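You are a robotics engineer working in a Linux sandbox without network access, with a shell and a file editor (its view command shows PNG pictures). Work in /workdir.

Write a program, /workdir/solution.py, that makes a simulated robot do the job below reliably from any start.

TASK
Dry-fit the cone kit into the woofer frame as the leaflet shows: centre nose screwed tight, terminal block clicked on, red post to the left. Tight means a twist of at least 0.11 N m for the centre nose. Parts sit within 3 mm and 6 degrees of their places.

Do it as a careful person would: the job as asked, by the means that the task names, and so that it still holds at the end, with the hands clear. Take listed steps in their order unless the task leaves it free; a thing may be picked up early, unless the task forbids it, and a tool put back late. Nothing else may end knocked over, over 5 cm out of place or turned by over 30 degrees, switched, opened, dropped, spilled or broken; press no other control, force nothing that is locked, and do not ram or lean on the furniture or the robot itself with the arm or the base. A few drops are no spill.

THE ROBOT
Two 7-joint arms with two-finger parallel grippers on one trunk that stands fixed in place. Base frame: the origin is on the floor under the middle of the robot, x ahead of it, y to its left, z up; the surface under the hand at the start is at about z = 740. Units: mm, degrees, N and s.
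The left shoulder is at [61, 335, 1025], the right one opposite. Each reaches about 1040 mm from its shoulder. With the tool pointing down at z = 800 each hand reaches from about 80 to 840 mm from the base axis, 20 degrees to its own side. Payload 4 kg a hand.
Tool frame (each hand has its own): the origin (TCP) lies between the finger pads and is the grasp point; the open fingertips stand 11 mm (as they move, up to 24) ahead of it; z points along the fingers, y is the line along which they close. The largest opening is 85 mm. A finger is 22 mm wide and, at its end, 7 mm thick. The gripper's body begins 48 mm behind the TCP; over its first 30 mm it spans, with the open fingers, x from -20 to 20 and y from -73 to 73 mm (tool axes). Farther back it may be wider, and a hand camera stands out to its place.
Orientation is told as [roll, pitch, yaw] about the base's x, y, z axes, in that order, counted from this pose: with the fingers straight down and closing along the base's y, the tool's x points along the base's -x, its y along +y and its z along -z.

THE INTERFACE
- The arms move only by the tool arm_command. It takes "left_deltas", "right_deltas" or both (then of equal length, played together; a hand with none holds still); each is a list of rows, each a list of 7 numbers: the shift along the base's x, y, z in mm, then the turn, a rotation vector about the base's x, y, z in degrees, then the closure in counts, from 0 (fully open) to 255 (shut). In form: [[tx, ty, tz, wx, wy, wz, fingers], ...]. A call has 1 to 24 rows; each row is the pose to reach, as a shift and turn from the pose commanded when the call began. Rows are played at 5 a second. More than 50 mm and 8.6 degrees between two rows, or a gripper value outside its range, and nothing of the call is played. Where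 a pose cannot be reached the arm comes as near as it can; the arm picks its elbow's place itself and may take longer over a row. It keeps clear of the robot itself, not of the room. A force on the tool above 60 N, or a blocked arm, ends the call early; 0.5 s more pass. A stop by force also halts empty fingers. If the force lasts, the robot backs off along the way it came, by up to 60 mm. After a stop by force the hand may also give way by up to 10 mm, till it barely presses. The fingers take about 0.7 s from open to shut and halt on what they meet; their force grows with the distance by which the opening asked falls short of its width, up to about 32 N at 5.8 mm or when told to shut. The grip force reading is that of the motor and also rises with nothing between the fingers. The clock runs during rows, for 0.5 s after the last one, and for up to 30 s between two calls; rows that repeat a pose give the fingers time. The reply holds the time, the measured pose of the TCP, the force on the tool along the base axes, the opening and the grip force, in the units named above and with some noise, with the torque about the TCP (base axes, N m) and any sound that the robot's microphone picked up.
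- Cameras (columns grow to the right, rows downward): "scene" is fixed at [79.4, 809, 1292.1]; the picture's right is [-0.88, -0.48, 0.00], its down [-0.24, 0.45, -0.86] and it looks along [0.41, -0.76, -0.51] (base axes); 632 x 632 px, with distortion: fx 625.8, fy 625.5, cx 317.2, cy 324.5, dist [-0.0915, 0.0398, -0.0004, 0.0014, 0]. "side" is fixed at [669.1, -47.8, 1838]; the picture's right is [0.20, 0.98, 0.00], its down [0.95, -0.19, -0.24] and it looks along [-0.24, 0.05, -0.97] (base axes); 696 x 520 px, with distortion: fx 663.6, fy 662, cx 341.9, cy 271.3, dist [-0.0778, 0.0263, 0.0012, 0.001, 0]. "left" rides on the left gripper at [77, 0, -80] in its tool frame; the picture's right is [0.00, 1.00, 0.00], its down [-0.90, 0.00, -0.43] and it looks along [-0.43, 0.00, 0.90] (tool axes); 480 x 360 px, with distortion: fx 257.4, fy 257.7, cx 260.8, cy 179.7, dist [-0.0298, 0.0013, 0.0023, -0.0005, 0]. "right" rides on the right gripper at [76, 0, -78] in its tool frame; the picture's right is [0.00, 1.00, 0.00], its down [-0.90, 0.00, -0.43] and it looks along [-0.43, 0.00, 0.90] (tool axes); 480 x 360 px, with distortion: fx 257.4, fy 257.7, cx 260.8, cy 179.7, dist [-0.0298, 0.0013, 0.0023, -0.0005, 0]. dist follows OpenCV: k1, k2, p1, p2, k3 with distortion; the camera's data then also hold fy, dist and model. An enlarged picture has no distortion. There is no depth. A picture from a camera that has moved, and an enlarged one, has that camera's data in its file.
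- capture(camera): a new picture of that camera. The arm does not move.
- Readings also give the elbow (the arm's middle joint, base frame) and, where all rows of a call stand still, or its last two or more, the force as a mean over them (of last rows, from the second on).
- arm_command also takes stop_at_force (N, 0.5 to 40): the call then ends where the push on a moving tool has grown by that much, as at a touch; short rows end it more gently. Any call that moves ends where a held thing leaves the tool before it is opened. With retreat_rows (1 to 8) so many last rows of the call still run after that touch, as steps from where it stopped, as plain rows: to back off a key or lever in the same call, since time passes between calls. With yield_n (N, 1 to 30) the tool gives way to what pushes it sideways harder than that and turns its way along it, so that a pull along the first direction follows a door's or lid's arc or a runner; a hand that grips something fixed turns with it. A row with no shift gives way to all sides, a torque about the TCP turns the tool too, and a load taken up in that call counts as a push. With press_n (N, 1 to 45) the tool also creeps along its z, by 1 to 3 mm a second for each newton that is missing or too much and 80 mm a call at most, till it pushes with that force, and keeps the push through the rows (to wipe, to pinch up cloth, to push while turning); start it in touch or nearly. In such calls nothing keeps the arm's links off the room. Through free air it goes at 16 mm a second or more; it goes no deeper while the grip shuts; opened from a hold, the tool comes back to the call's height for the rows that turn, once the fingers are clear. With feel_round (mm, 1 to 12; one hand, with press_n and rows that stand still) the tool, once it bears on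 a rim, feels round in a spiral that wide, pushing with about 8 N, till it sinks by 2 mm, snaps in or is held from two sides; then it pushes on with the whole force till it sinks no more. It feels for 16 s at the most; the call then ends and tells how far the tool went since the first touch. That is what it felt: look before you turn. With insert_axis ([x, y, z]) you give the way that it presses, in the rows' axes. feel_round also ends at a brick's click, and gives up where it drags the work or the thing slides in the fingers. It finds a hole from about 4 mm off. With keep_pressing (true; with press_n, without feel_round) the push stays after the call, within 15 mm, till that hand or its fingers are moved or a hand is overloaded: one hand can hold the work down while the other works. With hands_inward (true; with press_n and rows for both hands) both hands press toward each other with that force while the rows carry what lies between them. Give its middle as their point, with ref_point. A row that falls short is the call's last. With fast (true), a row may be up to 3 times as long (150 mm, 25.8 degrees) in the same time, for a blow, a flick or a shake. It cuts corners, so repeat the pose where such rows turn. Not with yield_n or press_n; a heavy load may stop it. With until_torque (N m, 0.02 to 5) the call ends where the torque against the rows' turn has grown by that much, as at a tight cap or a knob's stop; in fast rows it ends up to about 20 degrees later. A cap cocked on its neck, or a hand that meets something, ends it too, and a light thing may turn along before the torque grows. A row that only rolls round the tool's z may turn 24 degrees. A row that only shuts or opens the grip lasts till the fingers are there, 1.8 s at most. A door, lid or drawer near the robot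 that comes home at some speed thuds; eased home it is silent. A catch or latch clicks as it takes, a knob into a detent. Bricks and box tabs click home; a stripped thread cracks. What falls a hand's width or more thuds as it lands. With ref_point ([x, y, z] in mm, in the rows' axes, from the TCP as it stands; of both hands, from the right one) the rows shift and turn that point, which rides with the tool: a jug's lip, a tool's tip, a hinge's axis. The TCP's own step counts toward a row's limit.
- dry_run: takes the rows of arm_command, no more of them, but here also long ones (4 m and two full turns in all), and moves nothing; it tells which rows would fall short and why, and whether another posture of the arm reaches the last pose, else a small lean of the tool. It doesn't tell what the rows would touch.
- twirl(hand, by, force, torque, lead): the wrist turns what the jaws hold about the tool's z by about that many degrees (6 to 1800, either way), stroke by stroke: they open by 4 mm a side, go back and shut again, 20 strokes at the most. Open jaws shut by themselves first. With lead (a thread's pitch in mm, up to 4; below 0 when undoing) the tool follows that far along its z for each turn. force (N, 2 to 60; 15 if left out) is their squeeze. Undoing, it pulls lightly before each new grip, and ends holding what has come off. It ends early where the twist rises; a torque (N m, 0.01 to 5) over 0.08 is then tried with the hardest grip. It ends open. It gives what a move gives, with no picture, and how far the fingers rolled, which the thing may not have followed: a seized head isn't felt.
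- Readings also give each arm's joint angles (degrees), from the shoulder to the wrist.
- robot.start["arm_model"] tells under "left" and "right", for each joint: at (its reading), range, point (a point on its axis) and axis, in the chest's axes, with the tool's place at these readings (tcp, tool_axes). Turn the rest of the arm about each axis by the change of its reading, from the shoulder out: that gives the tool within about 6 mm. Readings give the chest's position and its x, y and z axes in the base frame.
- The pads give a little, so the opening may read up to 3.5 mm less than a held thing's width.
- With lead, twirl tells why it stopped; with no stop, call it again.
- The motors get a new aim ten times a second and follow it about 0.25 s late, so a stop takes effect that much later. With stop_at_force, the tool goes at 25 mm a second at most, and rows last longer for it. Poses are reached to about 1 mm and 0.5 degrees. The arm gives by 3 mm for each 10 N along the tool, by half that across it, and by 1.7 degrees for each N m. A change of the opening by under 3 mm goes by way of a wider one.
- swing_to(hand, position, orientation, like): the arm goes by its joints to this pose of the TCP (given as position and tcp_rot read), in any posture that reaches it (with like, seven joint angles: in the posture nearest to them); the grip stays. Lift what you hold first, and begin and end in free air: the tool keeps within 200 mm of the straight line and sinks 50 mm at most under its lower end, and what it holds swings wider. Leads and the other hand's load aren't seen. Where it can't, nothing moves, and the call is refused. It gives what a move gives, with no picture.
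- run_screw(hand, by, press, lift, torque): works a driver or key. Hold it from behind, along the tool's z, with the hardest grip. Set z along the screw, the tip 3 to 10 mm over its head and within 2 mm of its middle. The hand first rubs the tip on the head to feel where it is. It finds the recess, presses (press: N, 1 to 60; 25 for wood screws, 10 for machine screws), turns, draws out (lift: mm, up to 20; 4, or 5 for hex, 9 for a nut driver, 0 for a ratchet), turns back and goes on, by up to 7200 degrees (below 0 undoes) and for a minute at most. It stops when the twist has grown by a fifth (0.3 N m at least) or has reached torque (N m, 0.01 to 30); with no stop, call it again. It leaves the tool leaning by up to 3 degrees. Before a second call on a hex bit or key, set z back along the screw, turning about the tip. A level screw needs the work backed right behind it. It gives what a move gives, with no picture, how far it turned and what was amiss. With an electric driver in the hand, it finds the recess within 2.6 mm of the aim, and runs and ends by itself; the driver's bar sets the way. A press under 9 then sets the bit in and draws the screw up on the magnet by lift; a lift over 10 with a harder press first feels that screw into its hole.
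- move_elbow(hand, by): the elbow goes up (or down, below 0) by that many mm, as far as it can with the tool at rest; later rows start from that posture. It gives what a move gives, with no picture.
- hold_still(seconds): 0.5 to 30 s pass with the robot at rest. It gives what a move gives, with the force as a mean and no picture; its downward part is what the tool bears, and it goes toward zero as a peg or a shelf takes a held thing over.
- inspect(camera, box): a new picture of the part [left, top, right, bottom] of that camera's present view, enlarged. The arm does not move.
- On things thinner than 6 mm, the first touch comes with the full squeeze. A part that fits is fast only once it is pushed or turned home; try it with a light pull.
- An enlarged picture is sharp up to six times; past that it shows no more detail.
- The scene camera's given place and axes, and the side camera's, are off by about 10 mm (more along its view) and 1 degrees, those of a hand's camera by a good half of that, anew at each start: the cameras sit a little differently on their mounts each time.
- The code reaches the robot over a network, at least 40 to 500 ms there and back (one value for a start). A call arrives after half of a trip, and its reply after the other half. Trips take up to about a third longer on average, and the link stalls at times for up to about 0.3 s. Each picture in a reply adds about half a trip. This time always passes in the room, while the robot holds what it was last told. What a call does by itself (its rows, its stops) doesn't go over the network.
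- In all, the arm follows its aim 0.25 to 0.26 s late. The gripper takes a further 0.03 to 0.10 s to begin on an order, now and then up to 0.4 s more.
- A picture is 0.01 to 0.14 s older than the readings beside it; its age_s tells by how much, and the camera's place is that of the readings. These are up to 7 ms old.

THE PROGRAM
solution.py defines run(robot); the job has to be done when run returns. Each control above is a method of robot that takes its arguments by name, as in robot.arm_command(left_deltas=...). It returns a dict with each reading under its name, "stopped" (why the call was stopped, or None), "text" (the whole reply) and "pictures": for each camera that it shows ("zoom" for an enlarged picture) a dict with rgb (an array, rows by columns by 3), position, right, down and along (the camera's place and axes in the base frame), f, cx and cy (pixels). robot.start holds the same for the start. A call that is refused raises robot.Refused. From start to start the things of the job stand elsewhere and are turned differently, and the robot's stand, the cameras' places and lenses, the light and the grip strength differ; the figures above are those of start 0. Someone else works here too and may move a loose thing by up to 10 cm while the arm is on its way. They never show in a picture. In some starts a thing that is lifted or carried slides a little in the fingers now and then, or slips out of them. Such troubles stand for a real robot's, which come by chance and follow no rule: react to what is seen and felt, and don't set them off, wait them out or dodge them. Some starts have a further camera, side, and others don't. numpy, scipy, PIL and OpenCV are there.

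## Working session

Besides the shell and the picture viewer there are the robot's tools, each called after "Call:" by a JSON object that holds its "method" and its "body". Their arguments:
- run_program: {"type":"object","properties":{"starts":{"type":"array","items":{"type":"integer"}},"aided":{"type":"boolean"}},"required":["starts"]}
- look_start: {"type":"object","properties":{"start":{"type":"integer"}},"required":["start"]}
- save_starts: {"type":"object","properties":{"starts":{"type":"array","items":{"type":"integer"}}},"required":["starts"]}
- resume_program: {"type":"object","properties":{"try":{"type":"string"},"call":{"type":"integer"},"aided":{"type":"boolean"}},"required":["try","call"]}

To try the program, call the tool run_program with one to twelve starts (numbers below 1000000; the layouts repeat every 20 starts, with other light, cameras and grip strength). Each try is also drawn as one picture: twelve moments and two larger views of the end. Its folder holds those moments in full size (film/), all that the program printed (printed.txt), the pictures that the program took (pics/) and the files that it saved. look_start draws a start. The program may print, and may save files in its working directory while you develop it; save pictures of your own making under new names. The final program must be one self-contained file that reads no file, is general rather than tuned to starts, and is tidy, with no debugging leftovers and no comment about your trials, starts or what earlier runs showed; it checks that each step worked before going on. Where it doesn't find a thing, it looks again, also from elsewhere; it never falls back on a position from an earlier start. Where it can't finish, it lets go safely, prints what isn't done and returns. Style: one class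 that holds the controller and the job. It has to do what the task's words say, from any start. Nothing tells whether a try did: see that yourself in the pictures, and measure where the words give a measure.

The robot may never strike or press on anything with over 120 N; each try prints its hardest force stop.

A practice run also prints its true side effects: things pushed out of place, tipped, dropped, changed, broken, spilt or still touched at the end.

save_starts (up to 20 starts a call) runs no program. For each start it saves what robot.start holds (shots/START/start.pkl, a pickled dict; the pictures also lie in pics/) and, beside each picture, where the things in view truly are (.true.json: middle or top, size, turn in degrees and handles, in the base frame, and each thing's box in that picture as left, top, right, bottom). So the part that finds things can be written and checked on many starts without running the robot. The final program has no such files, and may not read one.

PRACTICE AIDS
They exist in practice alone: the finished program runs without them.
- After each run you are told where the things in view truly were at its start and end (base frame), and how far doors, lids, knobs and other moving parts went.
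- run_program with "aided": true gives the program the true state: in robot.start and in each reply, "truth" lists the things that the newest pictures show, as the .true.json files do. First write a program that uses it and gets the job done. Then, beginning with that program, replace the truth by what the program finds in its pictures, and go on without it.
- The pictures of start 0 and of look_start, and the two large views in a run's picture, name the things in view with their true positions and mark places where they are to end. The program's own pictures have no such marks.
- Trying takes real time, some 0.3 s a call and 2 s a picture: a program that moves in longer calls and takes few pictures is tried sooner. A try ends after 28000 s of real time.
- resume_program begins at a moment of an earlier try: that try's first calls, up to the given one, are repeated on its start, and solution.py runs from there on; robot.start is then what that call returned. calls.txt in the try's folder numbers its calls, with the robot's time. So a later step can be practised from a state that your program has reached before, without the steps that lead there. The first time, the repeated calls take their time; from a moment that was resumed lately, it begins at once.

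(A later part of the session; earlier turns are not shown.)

View /workdir/pics/m1.png

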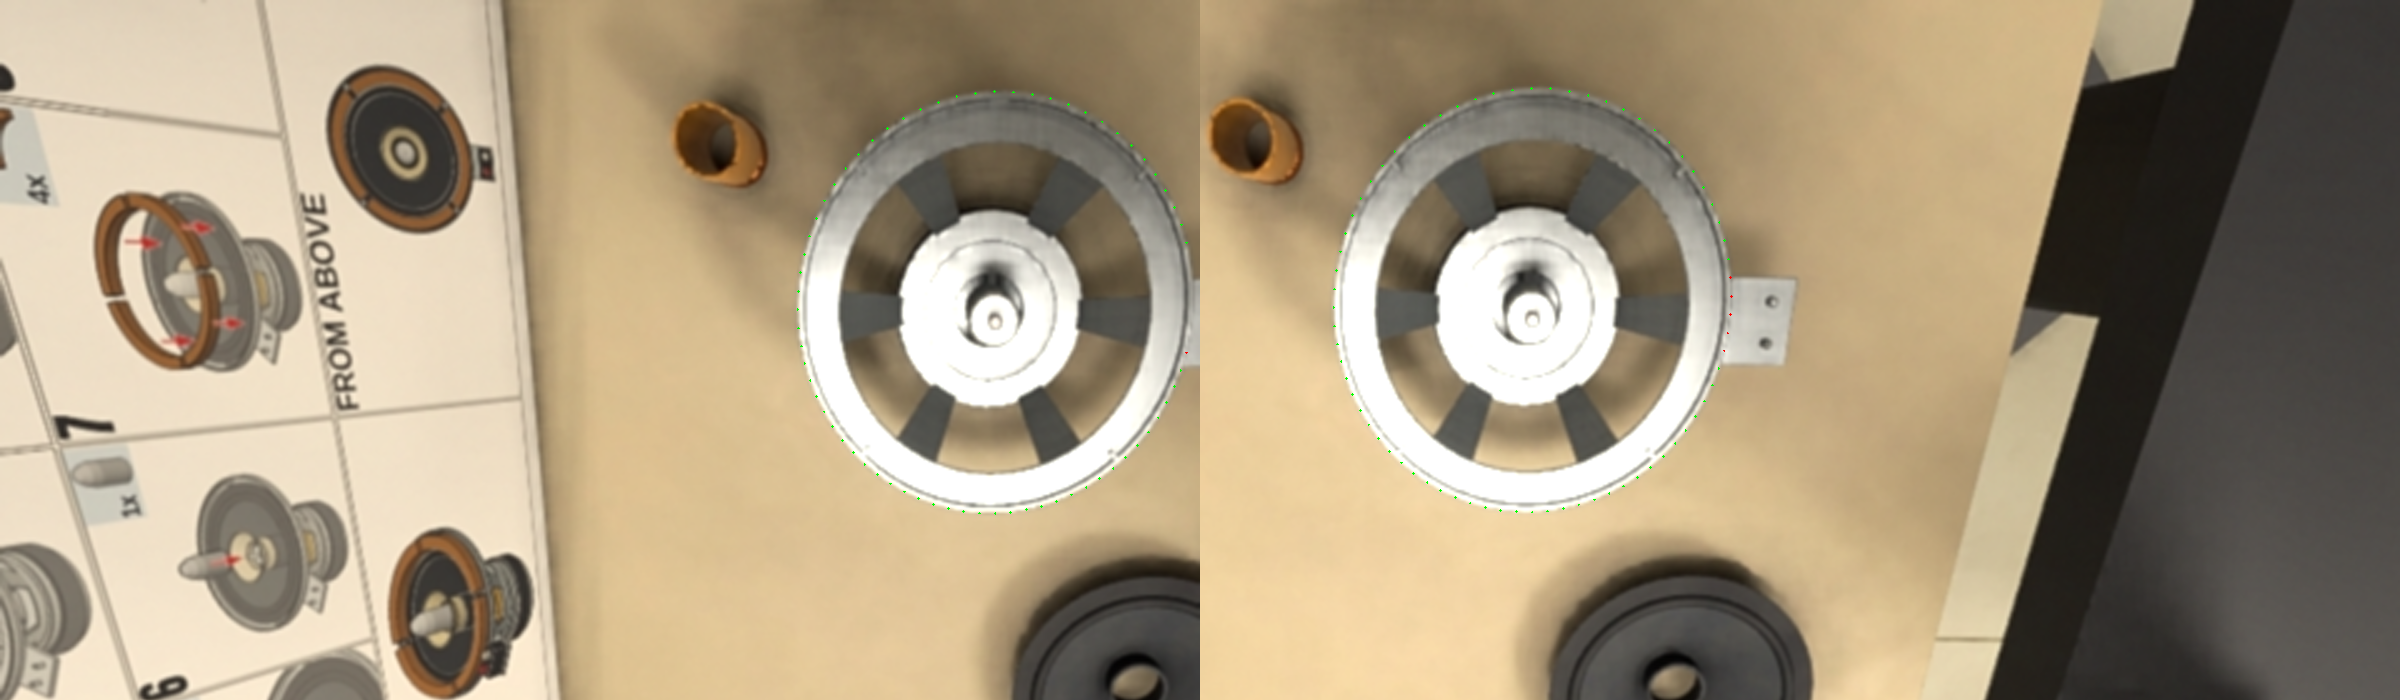

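```bash
cd /workdir && cat build.sh && cat src/p1.py
```

```text
#!/bin/bash
# build.sh [final]
cd /workdir
if [ "$1" = final ]; then cat src/p1.py src/p2.py src/p3.py | grep -v '#D$' > solution.py; else cat src/p1.py src/p2.py src/p3.py > solution.py; fi
python -m pyflakes solution.py 2>/dev/null; python -c "import solution"; wc -l solution.py
"""Dry-fits the cone kit into the woofer frame, in the order of the leaflet.

Lengths are mm, angles degrees. A pose is a 4 x 4 matrix; a part's origin is the middle of its foot.
"""
from types import SimpleNamespace

import cv2
import numpy as np
from scipy.ndimage import gaussian_filter1d
from scipy.spatial.transform import Rotation

TABLE_Z = 740.0
TABLE_RGB = np.array([200.0, 172.0, 128.0])
UP = np.array([0.0, 0.0, 1.0])
TOOL_DOWN = np.diag([-1.0, 1.0, -1.0])
CAMERA_IN_TOOL = np.array([77.0, 0.0, -80.0])

# Colour keys: weights of red, green and blue.
LIGHT = np.array([0.3, 0.4, 0.3])
WARM = np.array([1.0, 0.0, -1.0])       # zero for any grey
ORANGE = np.array([0.7, 0.0, -1.1])     # zero for the table, in light or shade
RED = np.array([0.9, -1.0, 0.0])
ANY = np.zeros(3)                       # any change of colour


# ---------------------------------------------------------------- geometry

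def pose_of(position, yaw=0.0, pitch=0.0, roll=0.0):
    pose = np.eye(4)
    pose[:3, :3] = Rotation.from_euler("xyz", [roll, pitch, yaw], degrees=True).as_matrix()
    pose[:3, 3] = position
    return pose


def tool_pose(position, yaw=0.0, pitch=0.0, roll=0.0):
    pose = pose_of(position, yaw, pitch, roll)
    pose[:3, :3] = pose[:3, :3] @ TOOL_DOWN
    return pose


def apply(pose, points):
    return np.asarray(points, float) @ pose[:3, :3].T + pose[:3, 3]


def nudged(pose, change):
    """The pose shifted by change[:3] and turned by change[3:], both in its own axes."""
    step = np.eye(4)
    step[:3, :3] = cv2.Rodrigues(np.radians(change[3:]))[0]
    step[:3, 3] = change[:3]
    return pose @ step


def yaw_of(pose):
    return np.degrees(np.arctan2(pose[1, 0], pose[0, 0]))


def tilt_of(pose):
    return np.degrees(np.arccos(np.clip(pose[2, 2], -1, 1)))


def wrapped(angle):
    return (angle + 180.0) % 360.0 - 180.0


def heading(angle):
    angle = np.radians(angle)
    return np.stack([np.cos(angle), np.sin(angle), np.zeros_like(angle)], -1)


def norm(vectors):
    return np.linalg.norm(vectors, axis=-1)


# ---------------------------------------------------------------- cameras

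def make_view(picture, mount, balance):
    """A picture with its camera. mount corrects the camera's given pose, balance its colour cast."""
    given = np.eye(4)
    axes = np.array([picture["right"], picture["down"], picture["along"]], float).T
    given[:3, :3] = Rotation.from_matrix(axes).as_matrix()
    given[:3, 3] = picture["position"]
    image = cv2.GaussianBlur(picture["rgb"].astype(np.float32) * np.float32(balance), (0, 0), 0.7)
    return SimpleNamespace(
        image=image, given=given, pose=nudged(given, mount), dist=picture.get("dist"), masks=None,
        focal=np.array([picture["f"], picture.get("fy", picture["f"])]),
        centre=np.array([picture["cx"], picture["cy"]]))


def project(view, points):
    local = (np.asarray(points, float) - view.pose[:3, 3]) @ view.pose[:3, :3]
    flat = local[..., :2] / np.maximum(local[..., 2:], 1e-3)
    if view.dist is not None:
        k1, k2, p1, p2, k3 = view.dist
        x, y = np.clip(flat[..., 0], -2, 2), np.clip(flat[..., 1], -2, 2)
        r = x * x + y * y
        scale = 1 + r * (k1 + r * (k2 + r * k3))
        flat = np.stack([x * scale + 2 * p1 * x * y + p2 * (r + 2 * x * x),
                         y * scale + p1 * (r + 2 * y * y) + 2 * p2 * x * y], -1)
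    return flat * view.focal + view.centre


def in_picture(view, pixels, margin=2):
    height, width = view.image.shape[:2]
    return ((pixels >= margin) & (pixels <= np.array([width, height]) - 1 - margin)).all(-1)


def sample(image, pixels):
    pixels = pixels.astype(np.float32)
    return cv2.remap(image, pixels[..., 0], pixels[..., 1], cv2.INTER_LINEAR,
                     borderMode=cv2.BORDER_REPLICATE)


def pixels_per_mm(view, point):
    return view.focal[0] / ((point - view.pose[:3, 3]) @ view.pose[:3, 2])


def plan_view(view, middle, half, step):
    """The picture resampled on the level plane through middle: colours, points and what is in view."""
    ticks = np.arange(-half, half + step / 2, step)
    points = np.stack(np.meshgrid(ticks, ticks, [0.0], indexing="ij"), -1)[:, :, 0] + middle
    pixels = project(view, points)
    blur = 0.4 * step * pixels_per_mm(view, middle)
    image = cv2.GaussianBlur(view.image, (0, 0), blur) if blur > 0.7 else view.image
    return sample(image, pixels), points, in_picture(view, pixels)


# ---------------------------------------------------------------- edge models and their fit

def edge(points, along, outward, key, side=0):
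    """Rows of an edge model. The colour key rises across the edge toward outward.

    side 1 (-1) keeps a point only where outward faces toward (away from) the camera.
    """
    columns = [np.broadcast_to(column, points.shape) for column in (points, along, outward, key)]
    return np.column_stack(columns + [np.full(len(points), side)])


def ring(radius, z, key, side=0, span=(0, 360), middle=(0, 0), count=72):
    angles = span[0] + (np.arange(count) + 0.5) / count * (span[1] - span[0])
    return edge(heading(angles) * radius + [*middle, z], heading(angles + 90), heading(angles), key, side)


def line(start, end, key, side=0, count=10):
    """A level edge; outward is to the right of the way from start to end."""
    start, end = np.array(start, float), np.array(end, float)
    along = (end - start) / norm(end - start)
    points = start + np.linspace(0.1, 0.9, count)[:, None] * (end - start)
    return edge(points, along, np.cross(along, UP), key, side)


def revolved(profile):
    return np.vstack([heading(np.arange(0, 360, 5.0)) * radius + z * UP for radius, z in profile])


def outline(view, pose, body, key, count=72):
    """The edge model of a convex body's silhouette."""
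    pixels = project(view, apply(pose, body))
    loop = cv2.convexHull(pixels.astype(np.float32), returnPoints=False)[:, 0]
    loop = np.append(loop, loop[0])
    run = np.append(0, np.cumsum(norm(np.diff(pixels[loop], axis=0))))
    marks = (np.arange(count)[:, None] + [0.0, 0.5, 1.0]) / count * run[-1]
    before, points, after = np.stack([np.interp(marks, run, body[loop, k]) for k in range(3)], -1).swapaxes(0, 1)
    along = (after - before) / norm(after - before)[:, None]
    outward = np.cross(along, points - apply(np.linalg.inv(pose), view.pose[:3, 3]))
    outward *= (np.sign((outward * (points - body.mean(0))).sum(1)) / norm(outward))[:, None]
    return edge(points, along, outward, key)


def match_edges(view, model, pose, reach, hidden=None):
    """Pairs the model's points with the picture's edges up to reach mm away."""
    rows = model.edges
    if model.body is not None:
        rows = np.vstack([rows, outline(view, pose, model.body, model.key)])
    eye = apply(np.linalg.inv(pose), view.pose[:3, 3])
    rows = rows[rows[:, 12] * ((eye - rows[:, :3]) * rows[:, 6:9]).sum(1) >= 0]
    world = apply(pose, rows[:, :3])
    keep = in_picture(view, project(view, world), 4)
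    if hidden is not None:
        keep &= ~hidden(view, world)
    rows = rows[keep]
    if len(rows) < 8:
        return None
    pixels = project(view, world[keep])
    along = project(view, apply(pose, rows[:, :3] + 0.1 * rows[:, 3:6])) - pixels
    outward = project(view, apply(pose, rows[:, :3] + 0.1 * rows[:, 6:9])) - pixels
    normals = along[:, ::-1] * [1, -1]
    normals *= (np.sign((normals * outward).sum(1)) / (norm(normals) + 1e-9))[:, None]
    scale = pixels_per_mm(view, pose[:3, 3])
    span = max(reach * scale, 1.5)
    steps = np.arange(-np.ceil(span) - 4, np.ceil(span) + 4.1, 0.5)
    colours = sample(view.image, pixels[:, None] + steps[None, :, None] * normals[:, None])
    change = 2 * gaussian_filter1d(colours, 1.6, axis=1, order=1)
    keys = rows[:, None, 9:12]
    slope = np.where(keys.any(2), (change * keys).sum(2), norm(change))
    peak = (slope >= np.roll(slope, 1, 1)) & (slope >= np.roll(slope, -1, 1)) & (abs(steps) <= span)
    merit = np.where(peak, slope * np.exp(-0.5 * (steps / span) ** 2), 0)
    index = np.arange(len(rows))
    best = np.clip(merit.argmax(1), 1, len(steps) - 2)
    low, top, high = (slope[index, best + k] for k in (-1, 0, 1))
    offset = steps[best] + 0.5 * np.clip(0.5 * (low - high) / (low - 2 * top + high - 1e-9), -0.5, 0.5)
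    return SimpleNamespace(view=view, points=rows[:, :3], normals=normals, scale=scale,
                           found=merit[index, best] > 1.0, pixels=pixels + offset[:, None] * normals)


def misfit(match, pose):
    """How far, in pixels, each model point lies from its edge."""
    gaps = ((project(match.view, apply(pose, match.points)) - match.pixels) * match.normals).sum(1)
    return gaps[match.found]


def robust_solve(residuals, values, spread, softness, rounds=4):
    """Gauss-Newton with Cauchy weights. spread is each value's prior about zero; 0 holds it."""
    values = values.copy()
    free = np.flatnonzero(spread)
    for _ in range(rounds):
        gaps = residuals(values)
        slopes = np.stack([(residuals(values + 0.01 * np.eye(len(values))[k]) - gaps) / 0.01 for k in free], 1)
        weighted = slopes.T / (1 + (gaps / softness) ** 2) / softness ** 2
        prior = 1 / spread[free] ** 2
        values[free] -= np.linalg.solve(weighted @ slopes + np.diag(prior), weighted @ gaps + prior * values[free])
    return values


def fit_model(view, model, start, spread, reaches=(4, 2, 1, 0.6), hidden=None):
    """Moves a model onto the picture's edges. Gives its pose and the share of points that agree."""
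    change, spread = np.zeros(6), np.array(spread, float)
    for reach in reaches:
        match = match_edges(view, model, nudged(start, change), reach, hidden)
        if match is None or match.found.sum() < 8:
            return start, 0.0
        change = robust_solve(lambda c: misfit(match, nudged(start, c)), change, spread,
                              max(0.5, 0.25 * reach * match.scale))
    pose = nudged(start, change)
    return pose, (abs(misfit(match, pose)) < max(0.8, 0.35 * match.scale)).sum() / len(match.points)
```

```bash
cd /workdir && cat src/p2.py
```

```text
def shape(edges=(), body=None, key=None):
    return SimpleNamespace(edges=np.vstack([np.zeros((0, 13)), *edges]), body=body, key=key)


# ---------------------------------------------------------------- the frame, the leaflet and the kit

RIM_RADIUS, RIM_Z = 79.0, 78.0
PIN_RADIUS, TAB_Z = 95.5, 71.5
ARC_INNER, ARC_OUTER, ARC_HALF_ANGLE = 64.2, 75.5, 42.3
ARC_MIDDLE = (ARC_INNER + ARC_OUTER) / 2
LEAFLET_HALF_WIDTH, LEAFLET_SLOPE = 210.0, np.array([193.0, 0.0, 265.0])


def cuboid(low, high, step=8.0):
    ticks = [np.linspace(a, b, int((b - a) / step) + 2) for a, b in zip(low, high)]
    return np.stack(np.meshgrid(*ticks), -1).reshape(-1, 3)


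def frame_shape(empty):
    """The frame, with its tab toward -x."""
    corners = [(-80, 16.8, TAB_Z), (-105, 16.8, TAB_Z), (-105, -16.8, TAB_Z), (-80, -16.8, TAB_Z)]
    edges = [ring(RIM_RADIUS, z, WARM, side, (-165, 165), count=110) for z, side in ((RIM_Z, -1), (73, 1))]
    for start, end in zip(corners, corners[1:]):
        edges += [line(start, end, WARM, -1, 12), line(start - 2 * UP, end - 2 * UP, WARM, 1, 12)]
    for angle in range(0, 360, 60) if empty else ():
        window = (angle + 11, angle + 49)
        edges += [ring(63.15, 71, -WARM, -1, window, count=14), ring(63.15, 73.3, -WARM, 1, window, count=14)]
    return shape(edges)


def arc_shape():
    """A gasket, bulging toward +x; the origin is under the middle of its strip."""
    edges, span, middle = [], (-ARC_HALF_ANGLE + 1, ARC_HALF_ANGLE - 1), (-ARC_MIDDLE, 0)
    for z, side in ((10, -1), (0, 1)):
        edges += [ring(ARC_OUTER, z, -ORANGE, side, span, middle, 30),
                  ring(ARC_INNER, z, ORANGE, -side, span, middle, 30)]
        for angle, radii in ((ARC_HALF_ANGLE, (ARC_OUTER, ARC_INNER)), (-ARC_HALF_ANGLE, (ARC_INNER, ARC_OUTER))):
            edges.append(line(*(heading(angle) * radius + [*middle, z] for radius in radii), -ORANGE, side))
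    return shape(edges)


def block_shape():
    """The terminal block, with its red post toward +y."""
    edges = []
    for z, post_z, side in ((15.6, 20.3, -1), (0, 16.3, 1)):
        corners = [(7.8, -15.7, z), (7.8, 15.7, z), (-7.8, 15.7, z), (-7.8, -15.7, z), (7.8, -15.7, z)]
        edges += [line(start, end, LIGHT, side) for start, end in zip(corners, corners[1:])]
        edges += [ring(4.5, post_z, -RED, side, middle=(0, 8), count=36),
                  ring(4.5, post_z, -LIGHT, side, middle=(0, -8), count=36)]
    return shape(edges)


def kit_part(model, body, colour, area, **measures):
    """A part: its edge model, points on its surface, the test for its colour and its area seen from above.

    Among the measures, width is what the fingers grip, tips their height over the foot and spare their
    extra opening. entry and seat are the foot's heights where it meets the work and where it is home.
    closing, for a part that is not round, is the bearing along which the fingers close.
    """
    defaults = {"closing": None, "squeeze": 7.0, "height": body[:, 2].max(), "radius": norm(body[:, :2]).max()}
    return SimpleNamespace(model=model, body=body, colour=colour, area=area, **{**defaults, **measures})


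EMPTY_FRAME, FRAME, ARC = frame_shape(True), frame_shape(False), arc_shape()
FRAME_BODY = np.vstack([revolved([(RIM_RADIUS, RIM_Z), (RIM_RADIUS, 70), (60, 50), (45, 30), (45, 10), (5, 84)]),
                        cuboid((-105, -17, 70), (-79, 17, 78))])
COIL_BODY = revolved([(13.9, 0), (13.9, 12), (13.3, 35), (13.2, 58)])
NOSE_BODY = revolved([(11.3, 0), (11.3, 23), (10.6, 28), (8.6, 33), (5.2, 38), (1.4, 41)])
KIT = {
    "voice coil": kit_part(
        shape([ring(11.8, 58, LIGHT)], COIL_BODY, -ORANGE), COIL_BODY, "orange", (400, 2400),
        width=26.6, tips=42, spare=16, entry=71, seat=12),
    "spider ring": kit_part(
        shape([ring(14.2, 12, LIGHT), ring(16.3, 12, -LIGHT)], revolved([(36, 0), (36, 2.5)]), -ORANGE),
        revolved([(36, 0), (36, 2.5), (16.3, 12)]), "yellow", (1800, 5500),
        width=32.6, tips=5, spare=14, entry=70, seat=36),
    "woofer cone": kit_part(
        shape([], revolved([(72, 25), (72, 26.5)]), LIGHT),
        revolved([(16.3, 0), (72, 25), (72, 26.5), (58, 30)]), "black", (9000, 21000),
        width=32.8, tips=10.5, spare=7, entry=70, seat=48),
    "treble cone": kit_part(
        shape([ring(26.0, 20, -LIGHT), ring(14.1, 10, LIGHT)]),
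        revolved([(15.3, 0), (15.3, 10), (26, 20)]), "cream", (900, 4200),
        width=51, tips=9, spare=16, squeeze=6, entry=70, seat=64),
    "centre nose": kit_part(
        shape([], NOSE_BODY, ANY), NOSE_BODY, "grey", (90, 1100),
        width=22.4, tips=16, spare=16, entry=84, seat=72),
    "gasket arc": kit_part(
        ARC, ARC.edges[:, :3], "orange", (800, 2400),
        width=13, tips=4.8, spare=14, entry=78, seat=75, closing=0),
    "terminal block": kit_part(
        block_shape(), cuboid((-8, -16, 0), (8, 16, 20.3)), "red and black", (300, 1300),
        width=31.9, tips=4.5, spare=14, entry=78, seat=71.5, closing=90),
}
STEPS = ["voice coil", "spider ring", "woofer cone", "treble cone", "centre nose", *["gasket arc"] * 4, "terminal block"]


# ---------------------------------------------------------------- finding things

def disc(radius):
    return cv2.getStructuringElement(cv2.MORPH_ELLIPSE, (2 * max(int(round(radius)), 1) + 1,) * 2)


def colour_masks(view):
    """Which pixels have the table's colour, and which that of each kind of part."""
    if view.masks is not None:
        return view.masks
    red, green, blue = np.moveaxis(np.log(view.image + 8), -1, 0)
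    warm, ruddy, light = red - blue - 0.42, red - green - 0.145, green - np.log(180)
    scale = view.focal[0] / (view.pose[2, 3] - TABLE_Z)
    table = (abs(warm) < 0.15) & (abs(ruddy) < 0.1) & (light > -1.1)
    smooth = cv2.GaussianBlur(light, (0, 0), max(0.5, 0.5 * scale))
    sharp = np.hypot(*np.gradient(smooth)) * scale > 0.028
    plain = cv2.erode(np.uint8(table), disc(4 * scale)) > 0
    masks = {
        "orange": (warm > 0.2) & (ruddy > 0.14),
        "yellow": (warm > 0.35) & (ruddy < 0.2 * warm),
        "black": (warm < -0.22) & (light < -0.4),
        "cream": cv2.morphologyEx(np.uint8(sharp & plain), cv2.MORPH_CLOSE, disc(6 * scale)),
        "grey": (cv2.GaussianBlur(warm, (0, 0), scale) < -0.1) & (light > -1.0),
        "red and black": (warm < -0.15) | (ruddy > 0.3) | (light < -1.1),
        "table": table}
    view.masks = {colour: np.uint8(mask) for colour, mask in masks.items()}
    return view.masks


def on_level(view, pixels, z):
    """The points at height z that are seen at these pixels of a picture without distortion."""
    rays = np.append((pixels - view.centre) / view.focal, np.ones_like(pixels[..., :1]), -1) @ view.pose[:3, :3].T
    return view.pose[:3, 3] + rays * (z - view.pose[2, 3]) / rays[..., 2:]


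def blobs(view, part, table_z):
    """The outlines of patches that have the part's colour and size and lie on the table."""
    masks = colour_masks(view)
    scale = view.focal[0] / (view.pose[2, 3] - table_z)
    for contour in cv2.findContours(masks[part.colour], cv2.RETR_LIST, cv2.CHAIN_APPROX_NONE)[0]:
        pixels = contour[:, 0].astype(float)
        if len(pixels) < 8 or cv2.contourArea(contour, True) > 0 or not in_picture(view, pixels).all():
            continue
        points = on_level(view, pixels, table_z + part.height / 2)
        if not part.area[0] < cv2.contourArea(np.float32(points[:, :2])) < part.area[1]:
            continue
        patch = cv2.drawContours(np.zeros_like(masks["table"]), [contour], -1, 1, -1)
        around = cv2.dilate(patch, disc(12 * scale)) > cv2.dilate(patch, disc(4 * scale))
        if masks["table"][around].mean() > 0.55:
            yield points


def find_parts(view, name, table_z, hidden=None):
    """The parts of that name that stand on the table in this view, as pairs of pose and quality."""
    part, found = KIT[name], []
    for points in blobs(view, part, table_z):
        middle, size, turn = cv2.minAreaRect(np.float32(points[:, :2]))
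        if part.closing is None:
            starts = [pose_of(np.array([*middle, table_z]) + shift)
                      for shift in (np.zeros(3), *(5 * heading(np.arange(0, 360, 60.0))))]
        else:
            inset = (part.body.min(0) + part.body.max(0)) / 2 * [1, 1, 0]
            starts = [pose_of([*middle, table_z], turn + 90 * (size[0] > size[1]) + flip) @ pose_of(-inset)
                      for flip in (-15, 0, 15, 165, 180, 195)]
        spread = [8, 8, 0, 0, 0, 0 if part.closing is None else 10]
        found.append(max((fit_model(view, part.model, start, spread, (5, 3, 1.5, 0.8), hidden) for start in starts),
                         key=lambda fit: fit[1]))
    return found


def find_frame(view, middle, half, model, scales=(1.0,)):
    """The frame's pose and quality. Its rim is a band that lacks the table's colour, with table round it."""
    step = 2.0
    colours, points, seen = plan_view(view, middle + RIM_Z * UP, half + 90, step)
    warm = np.log((colours[..., 0] + 8) / (colours[..., 2] + 8)) - 0.42
    table = np.where(seen, np.clip(1.6 - abs(warm) / 0.16, 0, 1), 0.5).astype(np.float32)
    radius = np.hypot(*np.meshgrid(*[np.arange(-100, 101, step)] * 2))
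    best, spot = -np.inf, None
    for scale in scales:
        band, outside = ((radius > low * scale) & (radius < high * scale) for low, high in ((70, 78), (80, 87)))
        score = cv2.filter2D(table, -1, np.float32(outside / outside.sum() - band / band.sum()))
        score[abs(points - middle)[..., :2].max(-1) > half] = -1
        if score.max() > best:
            best, eye = score.max(), view.pose[:3, 3]
            spot = eye + (points[np.unravel_index(score.argmax(), score.shape)] - eye) / scale
    spread = [5, 5, 10 * (len(scales) > 1), 0, 0, 5]
    pose, quality = max((fit_model(view, model, pose_of(spot - RIM_Z * UP, yaw), spread)
                         for yaw in (0, -7, 7, -14, 14, -21, 21)), key=lambda fit: fit[1])
    return pose, min(quality, best + 0.2)


def find_leaflet(views, frame):
    """The pose of the middle of the leaflet's foot: a grey board behind the frame. None without one."""
    across = np.linspace(-195, 195, 14)[:, None] * [0, 1, 0]
    rising = np.linspace(0.05, 0.3, 5)[:, None] * LEAFLET_SLOPE
    inside, outside = (np.vstack([across + [margin, 0, 0], *(rising + [0, side * (LEAFLET_HALF_WIDTH - margin), 0]
                                                             for side in (1, -1))]) for margin in (6, -6))
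    tables = [np.float32(colour_masks(view)["table"]) for view in views]

    def contrast(spots, yaw):
        total, count = 0.0, 1e-6
        for view, table in zip(views, tables):
            first, second = (project(view, spots[:, None] + apply(pose_of([0, 0, 0], yaw), points))
                             for points in (inside, outside))
            seen = in_picture(view, first) & in_picture(view, second)
            total, count = total + seen * (sample(table, second) - sample(table, first)), count + seen
        return (total / count).mean(1)

    spots = cuboid(frame[:3, 3] + [100, -260, 0], frame[:3, 3] + [380, 260, 0], 6.0)[::2]
    scores = {yaw: contrast(spots, yaw) for yaw in range(-12, 13, 2)}
    yaw = max(scores, key=lambda turn: scores[turn].max())
    return pose_of(spots[scores[yaw].argmax()], yaw) if scores[yaw].max() > 0.4 else None


def calibrate(views, sightings):
    """The camera's mount and the frame's pose that explain all views of the empty frame."""
    start = pose_of([*np.mean([pose[:2, 3] for pose in sightings], 0), TABLE_Z], yaw_of(sightings[0]))
    spread = np.array([6, 6, 12, 0.7, 0.7, 0.7, 30, 30, 3, 0, 0, 10])
    values = np.zeros(12)
    matches = [match_edges(view, EMPTY_FRAME, pose, 1.5) for view, pose in zip(views, sightings)]

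    def residuals(trial):
        for view in views:
            view.pose = nudged(view.given, trial[:6])
        return np.concatenate([misfit(match, nudged(start, trial[6:])) for match in matches])

    for softness in (30, 3):
        values = robust_solve(residuals, values, spread, softness)
    for reach in (2, 1, 1):
        residuals(values)
        matches = [match_edges(view, EMPTY_FRAME, nudged(start, values[6:]), reach) for view in views]
        values = robust_solve(residuals, values, spread, 0.5)
    return values[:6], nudged(start, values[6:]), np.median(abs(residuals(values)))
```

```bash
cd /workdir && sed -n 1,330p src/p3.py
```

```text
# ---------------------------------------------------------------- the hand's shape

SIDE = {"left": 1, "right": -1}
OTHER = {"left": "right", "right": "left"}
WRIST_BEHIND_TCP, WRIST_REACH = 309.5, 722.0


def tip_reach(opening):
    """How far the fingertips stand ahead of the TCP."""
    return np.interp(opening, [0, 9, 18, 35, 52, 70, 85], [24.0, 24.4, 24.2, 23.2, 20.6, 16.2, 11.0])


def hand_boxes(opening):
    """The hand in tool axes, as boxes with rounded edges: low corner, high corner and radius."""
    inner, tip = opening / 2, tip_reach(opening)
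    knuckle = max(inner + 31, 55)
    return [((-11, inner, tip - 40), (11, inner + 8, tip), 0),
            ((-11, -inner - 8, tip - 40), (11, -inner, tip), 0),
            ((-18, -inner - 24, -50), (18, inner + 24, tip - 36), 0),
            ((-20, -knuckle, -90), (20, knuckle, -48), 0),
            ((0, 0, -400), (0, 0, -118), 47),
            ((82, 0, -90), (82, 0, -90), 22),
            ((40, -46, -175), (72, 46, -140), 0),
            ((-62, -20, -135), (-40, 20, -90), 0)]


def clearance(tool, boxes, obstacles):
    """The least distance between boxes that ride on the tool and the obstacles' points."""
    points = apply(np.linalg.inv(tool), obstacles)
    return min(norm(points - np.clip(points, low, high)).min() - radius for low, high, radius in boxes)


def leaflet_body():
    """Points on the leaning board and on the two open ends of its stand."""
    sheet = cuboid((0, -LEAFLET_HALF_WIDTH, 0), (LEAFLET_SLOPE[0], LEAFLET_HALF_WIDTH, 0), 9.0)[::2]
    sheet[:, 2] = sheet[:, 0] * LEAFLET_SLOPE[2] / LEAFLET_SLOPE[0]
    ends = sheet[abs(sheet[:, 1]) == LEAFLET_HALF_WIDTH]
    return np.vstack([sheet, *(ends * [1, 1, share] for share in np.arange(0, 1, 0.1))])


def shifted(pose, shift):
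    return pose_of(shift) @ pose


def coordinates(tool, near):
    """A tool pose as x, y, z, yaw, pitch and roll, with the yaw wound to within half a turn of near."""
    roll, pitch, yaw = Rotation.from_matrix(tool[:3, :3] @ TOOL_DOWN).as_euler("xyz", degrees=True)
    return np.array([*tool[:3, 3], near + wrapped(yaw - near), pitch, roll])


def tool_at(point):
    return tool_pose(point[:3], *point[3:])


# ---------------------------------------------------------------- the robot and its job

NOSE_TORQUE = 0.18
TIME_LIMIT = 2400.0


class WooferJob:
    """The controller and the job. A RuntimeError means that the job cannot go on."""

    def __init__(self, robot):
        self.robot, self.state = robot, robot.start
        self.aim = {hand: self.reading(hand) for hand in SIDE}
        self.opening = {hand: 85.0 for hand in SIDE}
        self.mount = {hand: np.zeros(6) for hand in SIDE}
        self.balance = {hand: np.ones(3) for hand in SIDE}
        self.camera_seat = {hand: np.linalg.inv(self.tool(hand)) @ self.view_of(hand, robot.start["pictures"][hand]).given
                            for hand in SIDE}
        self.shoulder = {hand: np.add(robot.start["chest position"], robot.start["arm_model"][hand]["point"][1])
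                         for hand in SIDE}
        self.hand = None            # the hand at work; the other one is parked
        self.load = None            # the part in its fingers: name and pose in tool axes
        self.frame = {}             # the frame's pose as each hand's own readings give it
        self.fixtures = np.zeros((0, 3))
        self.loose = []             # parts on the table: name and pose
        self.fitted = []            # parts in place: name and pose in the frame's axes
        self.sounds = ""

    # ------------------------------------------------------------ moving

    def reading(self, hand):
        """The measured tool pose. Its yaw counts whole turns of the wrist, as the last joint tells them."""
        position = np.array(self.state[hand + "_position"], float)
        roll, pitch, yaw = self.state[hand + "_tcp_rot"]
        forearm = position - self.state[hand + "_elbow"]
        wound = np.degrees(np.arctan2(forearm[1], forearm[0])) + SIDE[hand] * (180 - self.state[hand + "_joint angles"][6])
        return np.array([*position, wound + wrapped(yaw - wound), pitch, roll])

    def tool(self, hand):
        return tool_at(self.reading(hand))

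    def easy_yaw(self, hand, position):
        """The yaw at which the wrist is in the middle of its range; it turns 155 degrees either way."""
        away = position - self.shoulder[hand]
        return np.degrees(np.arctan2(away[1], away[0])) + SIDE[hand] * 174

    def wrist_allows(self, hand, tool):
        easy = self.easy_yaw(hand, tool[:3, 3])
        return abs(coordinates(tool, easy)[3] - easy) < 156

    def within_reach(self, hand, tool):
        """The tool pose, leaning outward about its TCP as far as the arm's length makes necessary."""
        axis = np.cross(tool[:3, 3] - self.shoulder[hand], UP)
        lean = Rotation.from_rotvec(0.25 * axis / norm(axis), degrees=True).as_matrix()
        tool = tool.copy()
        for _ in range(140):
            if norm(apply(tool, [0, 0, -WRIST_BEHIND_TCP]) - self.shoulder[hand]) <= WRIST_REACH:
                break
            tool[:3, :3] = lean @ tool[:3, :3]
        return tool

    def accept(self, reply):
        self.state = reply
        self.sounds += str(reply.get("heard") or "")
        if reply["t"] > TIME_LIMIT:
            raise RuntimeError("it is taking too long")

    def play(self, hand, path, **options):
        """Sends one call's rows and follows the commanded pose. True if nothing stopped the call."""
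        start = self.aim[hand]
        closure = np.interp(self.opening[hand], [0, 9, 18.3, 35, 52.3, 85], [255, 230, 200, 150, 100, 0])
        turns = [Rotation.from_matrix(tool_at(point)[:3, :3] @ tool_at(start)[:3, :3].T) for point in path]
        rows = [[*(point - start)[:3], *turn.as_rotvec(degrees=True), closure] for point, turn in zip(path, turns)]
        self.accept(self.robot.arm_command(**{hand + "_deltas": np.array(rows).tolist()}, **options))
        now, way, text = self.reading(hand), path[-1] - start, self.state["text"]
        if "row's line" in text and norm(way[:3]) > 1:
            self.aim[hand] = start + way * ((now - start)[:3] @ way[:3]) / (way[:3] @ way[:3])
        elif self.state["stopped"] or "commanded pose" in text:
            self.aim[hand] = now
            if not options: print('   STOP', hand, self.state['t'], now.round(1), [l for l in text.split('\n') if not l.startswith(('left_', 'right_', 'chest', 't:'))])  #D
        elif "press_n" in options:
            self.aim[hand] = now - np.append(0.3 * self.state[hand + "_contact_force"][2] * UP, np.zeros(3))
        else:
            at_rest = len(path) > 1 and np.array_equal(path[-1], path[-2])
            self.aim[hand] = path[-1] + at_rest * np.where(abs(now - path[-1]) > 2.5, 1.0, 0.25) * (now - path[-1])
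            if at_rest and abs(now - path[-1]).max() > 2.5: print('   OFF', hand, self.state['t'], (now - path[-1]).round(1))  #D
        self.ext = getattr(self, 'ext', [0, 0]); self.ext = [min(self.ext[0], self.state['right_elbow'][1]), max(self.ext[1], abs(self.state[hand + '_joint angles'][6]))]  #D
        return not self.state["stopped"]

    def move(self, hand, goal, step=38.0, rest=1, **options):
        """Goes straight to goal, a tool pose or its coordinates. True if nothing stopped it."""
        start = self.aim[hand]
        goal = coordinates(goal, start[3]) if goal.ndim == 2 else goal
        length = max(norm((goal - start)[:3]) / step, abs(goal - start)[3:].sum() / 7.8)
        calls = int(length / 19) + 1
        count = int(length / calls) + 1
        speeds = np.ones(count) if options or length < 1 else np.array([0.4, *np.ones(count - 1), 0.45, 0.15])
        for call in range(calls):
            shares = (call + np.cumsum(speeds) / speeds.sum()) / calls
            points = [start + share * (goal - start) for share in shares]
            path = [coordinates(self.within_reach(hand, tool_at(point)), point[3]) for point in points]
            if not self.play(hand, path + path[-1:] * rest * (call == calls - 1), **options):
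                return False
        return True

    def rise(self, hand, by, **options):
        return self.move(hand, shifted(tool_at(self.aim[hand]), by * UP), **options)

    def set_fingers(self, hand, opening):
        self.opening[hand] = opening
        self.play(hand, [self.aim[hand]])

    def obstacles(self, hand, but=None):
        frame = self.frame[hand]
        return np.vstack([self.fixtures, apply(frame, FRAME_BODY),
                          *(apply(frame @ item.pose, KIT[item.name].body) for item in self.fitted),
                          *(apply(item.pose, KIT[item.name].body) for item in self.loose if item is not but)])

    def outline_of_hand(self, hand):
        boxes = hand_boxes(max(self.opening[hand], self.state[hand + "_width"]))
        if self.load:
            body = apply(self.load.pose, KIT[self.load.name].body)
            boxes.append((body.min(0), body.max(0), 0))
        return boxes

    def carrying_height(self, hand):
        """The TCP's height at which the fingers and their load pass over the frame and all on it."""
        top = max([84, *(item.pose[2, 3] + KIT[item.name].height for item in self.fitted)])
        return self.frame[hand][2, 3] + top + 22 + max(high[2] for _, high, _ in self.outline_of_hand(hand))

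    def travel(self, hand, tool, rest=2):
        """Goes up, across and down to a tool pose, by the first way that keeps clear of all that is known."""
        goal = coordinates(tool, self.easy_yaw(hand, tool[:3, 3]))
        boxes, obstacles, floor = self.outline_of_hand(hand), self.obstacles(hand), self.carrying_height(hand)
        best, way = -np.inf, None
        for higher, nearer in ((0, 0), (0, 70), (60, 0), (60, 70), (0, 150), (60, 150), (190, 70)):
            first, last = (np.array([*end[:2], max(end[2], floor + higher), *end[3:]]) for end in (self.aim[hand], goal))
            detour = [np.array([max(min(end[0], 400), end[0] - nearer), *end[1:]]) for end in (first, last)]
            stops = [first, *detour, last]
            room = np.array([clearance(tool_at(a + share * (b - a)), boxes, obstacles)
                             for a, b in zip(stops, stops[1:]) for share in np.linspace(0, 1, 24 if norm(b - a) else 1)])
            if room.min() > best:
                best, way = room.min(), stops
            if room.min() >= min(16, room[0] - 1, room[-1] - 1):
                break
        if best < 16 or higher or nearer: print('   way', higher, nearer, round(best))  #D
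        stops = [stop for stop, before in zip([*way, goal], [self.aim[hand], *way]) if norm(stop - before) > 0.01]
        return all(self.move(hand, stop, rest=rest * (stop is stops[-1])) for stop in stops)

    def park(self, hand):
        self.opening[hand] = 85.0
        aside = np.clip(self.frame[hand][1, 3] + SIDE[hand] * 400, -420, 420)
        self.travel(hand, tool_pose([400, aside, 1010], SIDE[hand] * 90), rest=0)

    def take_turn(self, hand):
        """Lets this hand work, with the other one out of the way."""
        if self.hand != hand:
            self.park(OTHER[hand])
            self.hand = hand

    def hand_for(self, position):
        """The hand at work if it reaches the place with ease, else the one on that side."""
        if self.hand and SIDE[self.hand] * position[1] > -110 and norm((position - self.shoulder[self.hand])[:2]) < 640:
            return self.hand
        return "left" if position[1] > 0 else "right"

    # ------------------------------------------------------------ looking

    def view_of(self, hand, picture):
        return make_view(picture, self.mount[hand], self.balance[hand])

    def zoom(self, hand, box):
        return self.robot.inspect(camera=hand, box=[int(round(side)) for side in box])["pictures"]["zoom"]

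    def photo(self, hand, middle, radius):
        """A view from the hand's camera, enlarged to show the level circle round middle."""
        whole = self.view_of(hand, self.robot.start["pictures"][hand])
        whole.pose = nudged(self.tool(hand) @ self.camera_seat[hand], self.mount[hand])
        size = np.array(whole.image.shape[1::-1], float)
        pixels = project(whole, middle + radius * heading(np.arange(0, 360, 15.0)))
        low, high = pixels.min(0), pixels.max(0)
        half = size * np.clip(((high - low) / size).max(), 1 / 5, 1) / 2
        spot = np.clip((low + high) / 2, half, size - half)
        return self.view_of(hand, self.zoom(hand, [*(spot - half), *(spot + half)]))

    def look_at(self, hand, point, radius, distance, ahead, aside=0.0, pitch=0.0, yaw=None):
        """Takes the camera to where point lies that far off, so many degrees ahead and aside, for a view."""
        sight = np.array([-np.tan(np.radians(ahead)), np.tan(np.radians(aside)), 1.0])
        offset = distance * sight / norm(sight) + CAMERA_IN_TOOL
        wish = self.aim[hand][3] if yaw is None else yaw
        self.opening[hand] = 85.0
        tools = [tool_pose(point, wish + turn, pitch) @ pose_of(-offset) for turn in np.arange(-180, 180, 15)]
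        self.travel(hand, self.roomiest(hand, tools, wish, self.obstacles(hand), hand_boxes(85)))
        return self.photo(hand, point, radius)

    def roomiest(self, hand, tools, wish, obstacles, boxes):
        """Of these tool poses the one with enough room that needs the least lean and the least turn."""
        def merit(tool):
            leaning = self.within_reach(hand, tool)
            turn = abs(coordinates(tool, self.easy_yaw(hand, tool[:3, 3]))[3] - wish)
            lean = np.degrees(norm(leaning[:3, 2] - tool[:3, 2]))
            return min(clearance(leaning, boxes, obstacles), 20) - 0.01 * turn - 0.3 * lean

        return max([tool for tool in tools if self.wrist_allows(hand, tool)] or tools, key=merit)

    def shade(self, hand, behind_load=False):
        """A test for points that the fingers, and if asked their load, hide from the camera."""
        tool, width = self.tool(hand), self.state[hand + "_width"]

        def hidden(view, points):
            shares = np.linspace(0, 0.8, 60)[:, None, None]
            x, y, z = np.moveaxis(apply(np.linalg.inv(tool), points + shares * (view.pose[:3, 3] - points)), -1, 0)
            back = tip_reach(width) - z
            covered = ((abs(x) < 12.5 + 8 * (back > 36)) & (back > -1.5) & (abs(y) < width / 2 + 10 + 0.6 * back)
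                       & (abs(y) > (width / 2 - 1) * (back < 45))).any(0)
            if behind_load:
                body = project(view, apply(tool @ self.load.pose, KIT[self.load.name].body))
                hull = cv2.convexHull(np.float32(body))
                covered |= np.array([cv2.pointPolygonTest(hull, pixel, True) > -4
                                     for pixel in project(view, points).tolist()], bool)
            return covered

        return hidden

    def survey(self):
        """Views of the whole table: each hand looks from its own side and from the middle."""
        views = {}
        for hand in SIDE:
            self.rise(hand, max(0, 1000 - self.aim[hand][2]), rest=0)
            self.move(hand, np.array([500, SIDE[hand] * 310, 1110, SIDE[hand] * 90, 0, 0]), rest=2)
        for hand in SIDE:
            pictures = []
            for aside in (310, 30):
                self.move(hand, np.array([500, SIDE[hand] * aside, 1110, SIDE[hand] * 90, 0, 0]), rest=2)
                pictures += [self.zoom(hand, box) for box in ((0, 0, 330, 250), (150, 0, 480, 250))]
            if hand == "left":
                self.move(hand, np.array([400, 400, 1050, 90, 0, 0]), rest=0)
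            table = [plan_view(view, np.array([500, view.pose[1, 3], TABLE_Z]), 130, 6)
                     for view in (self.view_of(hand, picture) for picture in pictures)]
            self.balance[hand] *= TABLE_RGB / np.median(np.vstack([colours[seen] for colours, _, seen in table]), 0)
            views[hand] = [self.view_of(hand, picture) for picture in pictures]
        self.hand = "right"
        return views

    def calibrate_hand(self, hand):
        """Finds how the hand's camera is mounted, from views of the empty frame. True if they agree."""
        self.take_turn(hand)
        views, sightings, middle = [], [], self.frame[hand][:3, 3]
        for yaw, distance, ahead, aside, pitch in ((70, 260, 14, -20, 0), (60, 210, 14, 20, 22), (150, 260, 14, 20, 0),
                                                   (210, 210, 14, -18, -10), (125, 165, 18, 0, 0)):
            view = self.look_at(hand, middle + RIM_Z * UP, 115, distance, ahead, aside, pitch, SIDE[hand] * yaw)
            pose, quality = find_frame(view, middle, 36, EMPTY_FRAME, np.arange(0.86, 1.15, 0.04))
            self.qs = getattr(self, 'qs', []) + [round(float(quality), 2)]  #D
            if quality > 0.3:
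                views.append(view)
                sightings.append(pose)
        if len(views) < 4:
            return False
        mount, frame, error = calibrate(views, sightings)
        print('MOUNT', hand, mount.round(3).tolist(), 'FRAME', frame[:3, 3].round(2).tolist(), round(yaw_of(frame), 2), round(error, 3), self.qs[-5:])  #D
        print('BALANCE', hand, self.balance[hand].round(3).tolist())  #D
        if error < 0.6:
            self.mount[hand], self.frame[hand] = mount, frame
        return error < 0.6

    def note_parts(self, hand, views):
        """Adds the parts that stand in these views to the list of loose ones."""
        frame = self.frame[hand][:3, 3]
        for name in sorted(KIT, key=lambda name: name == "centre nose"):
            for pose, quality in sorted((fit for view in views for fit in find_parts(view, name, frame[2])),
                                        key=lambda fit: -fit[1]):
                taken = any(norm(item.pose[:3, 3] - pose[:3, 3]) < 24 for item in self.loose)
                if quality > 0.45 and not taken and norm(pose[:3, 3] - frame) > 60 and abs(pose[1, 3] - frame[1]) < 530:
                    self.loose.append(SimpleNamespace(name=name, pose=pose, quality=quality))
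        self.loose.sort(key=lambda item: -item.quality)
```

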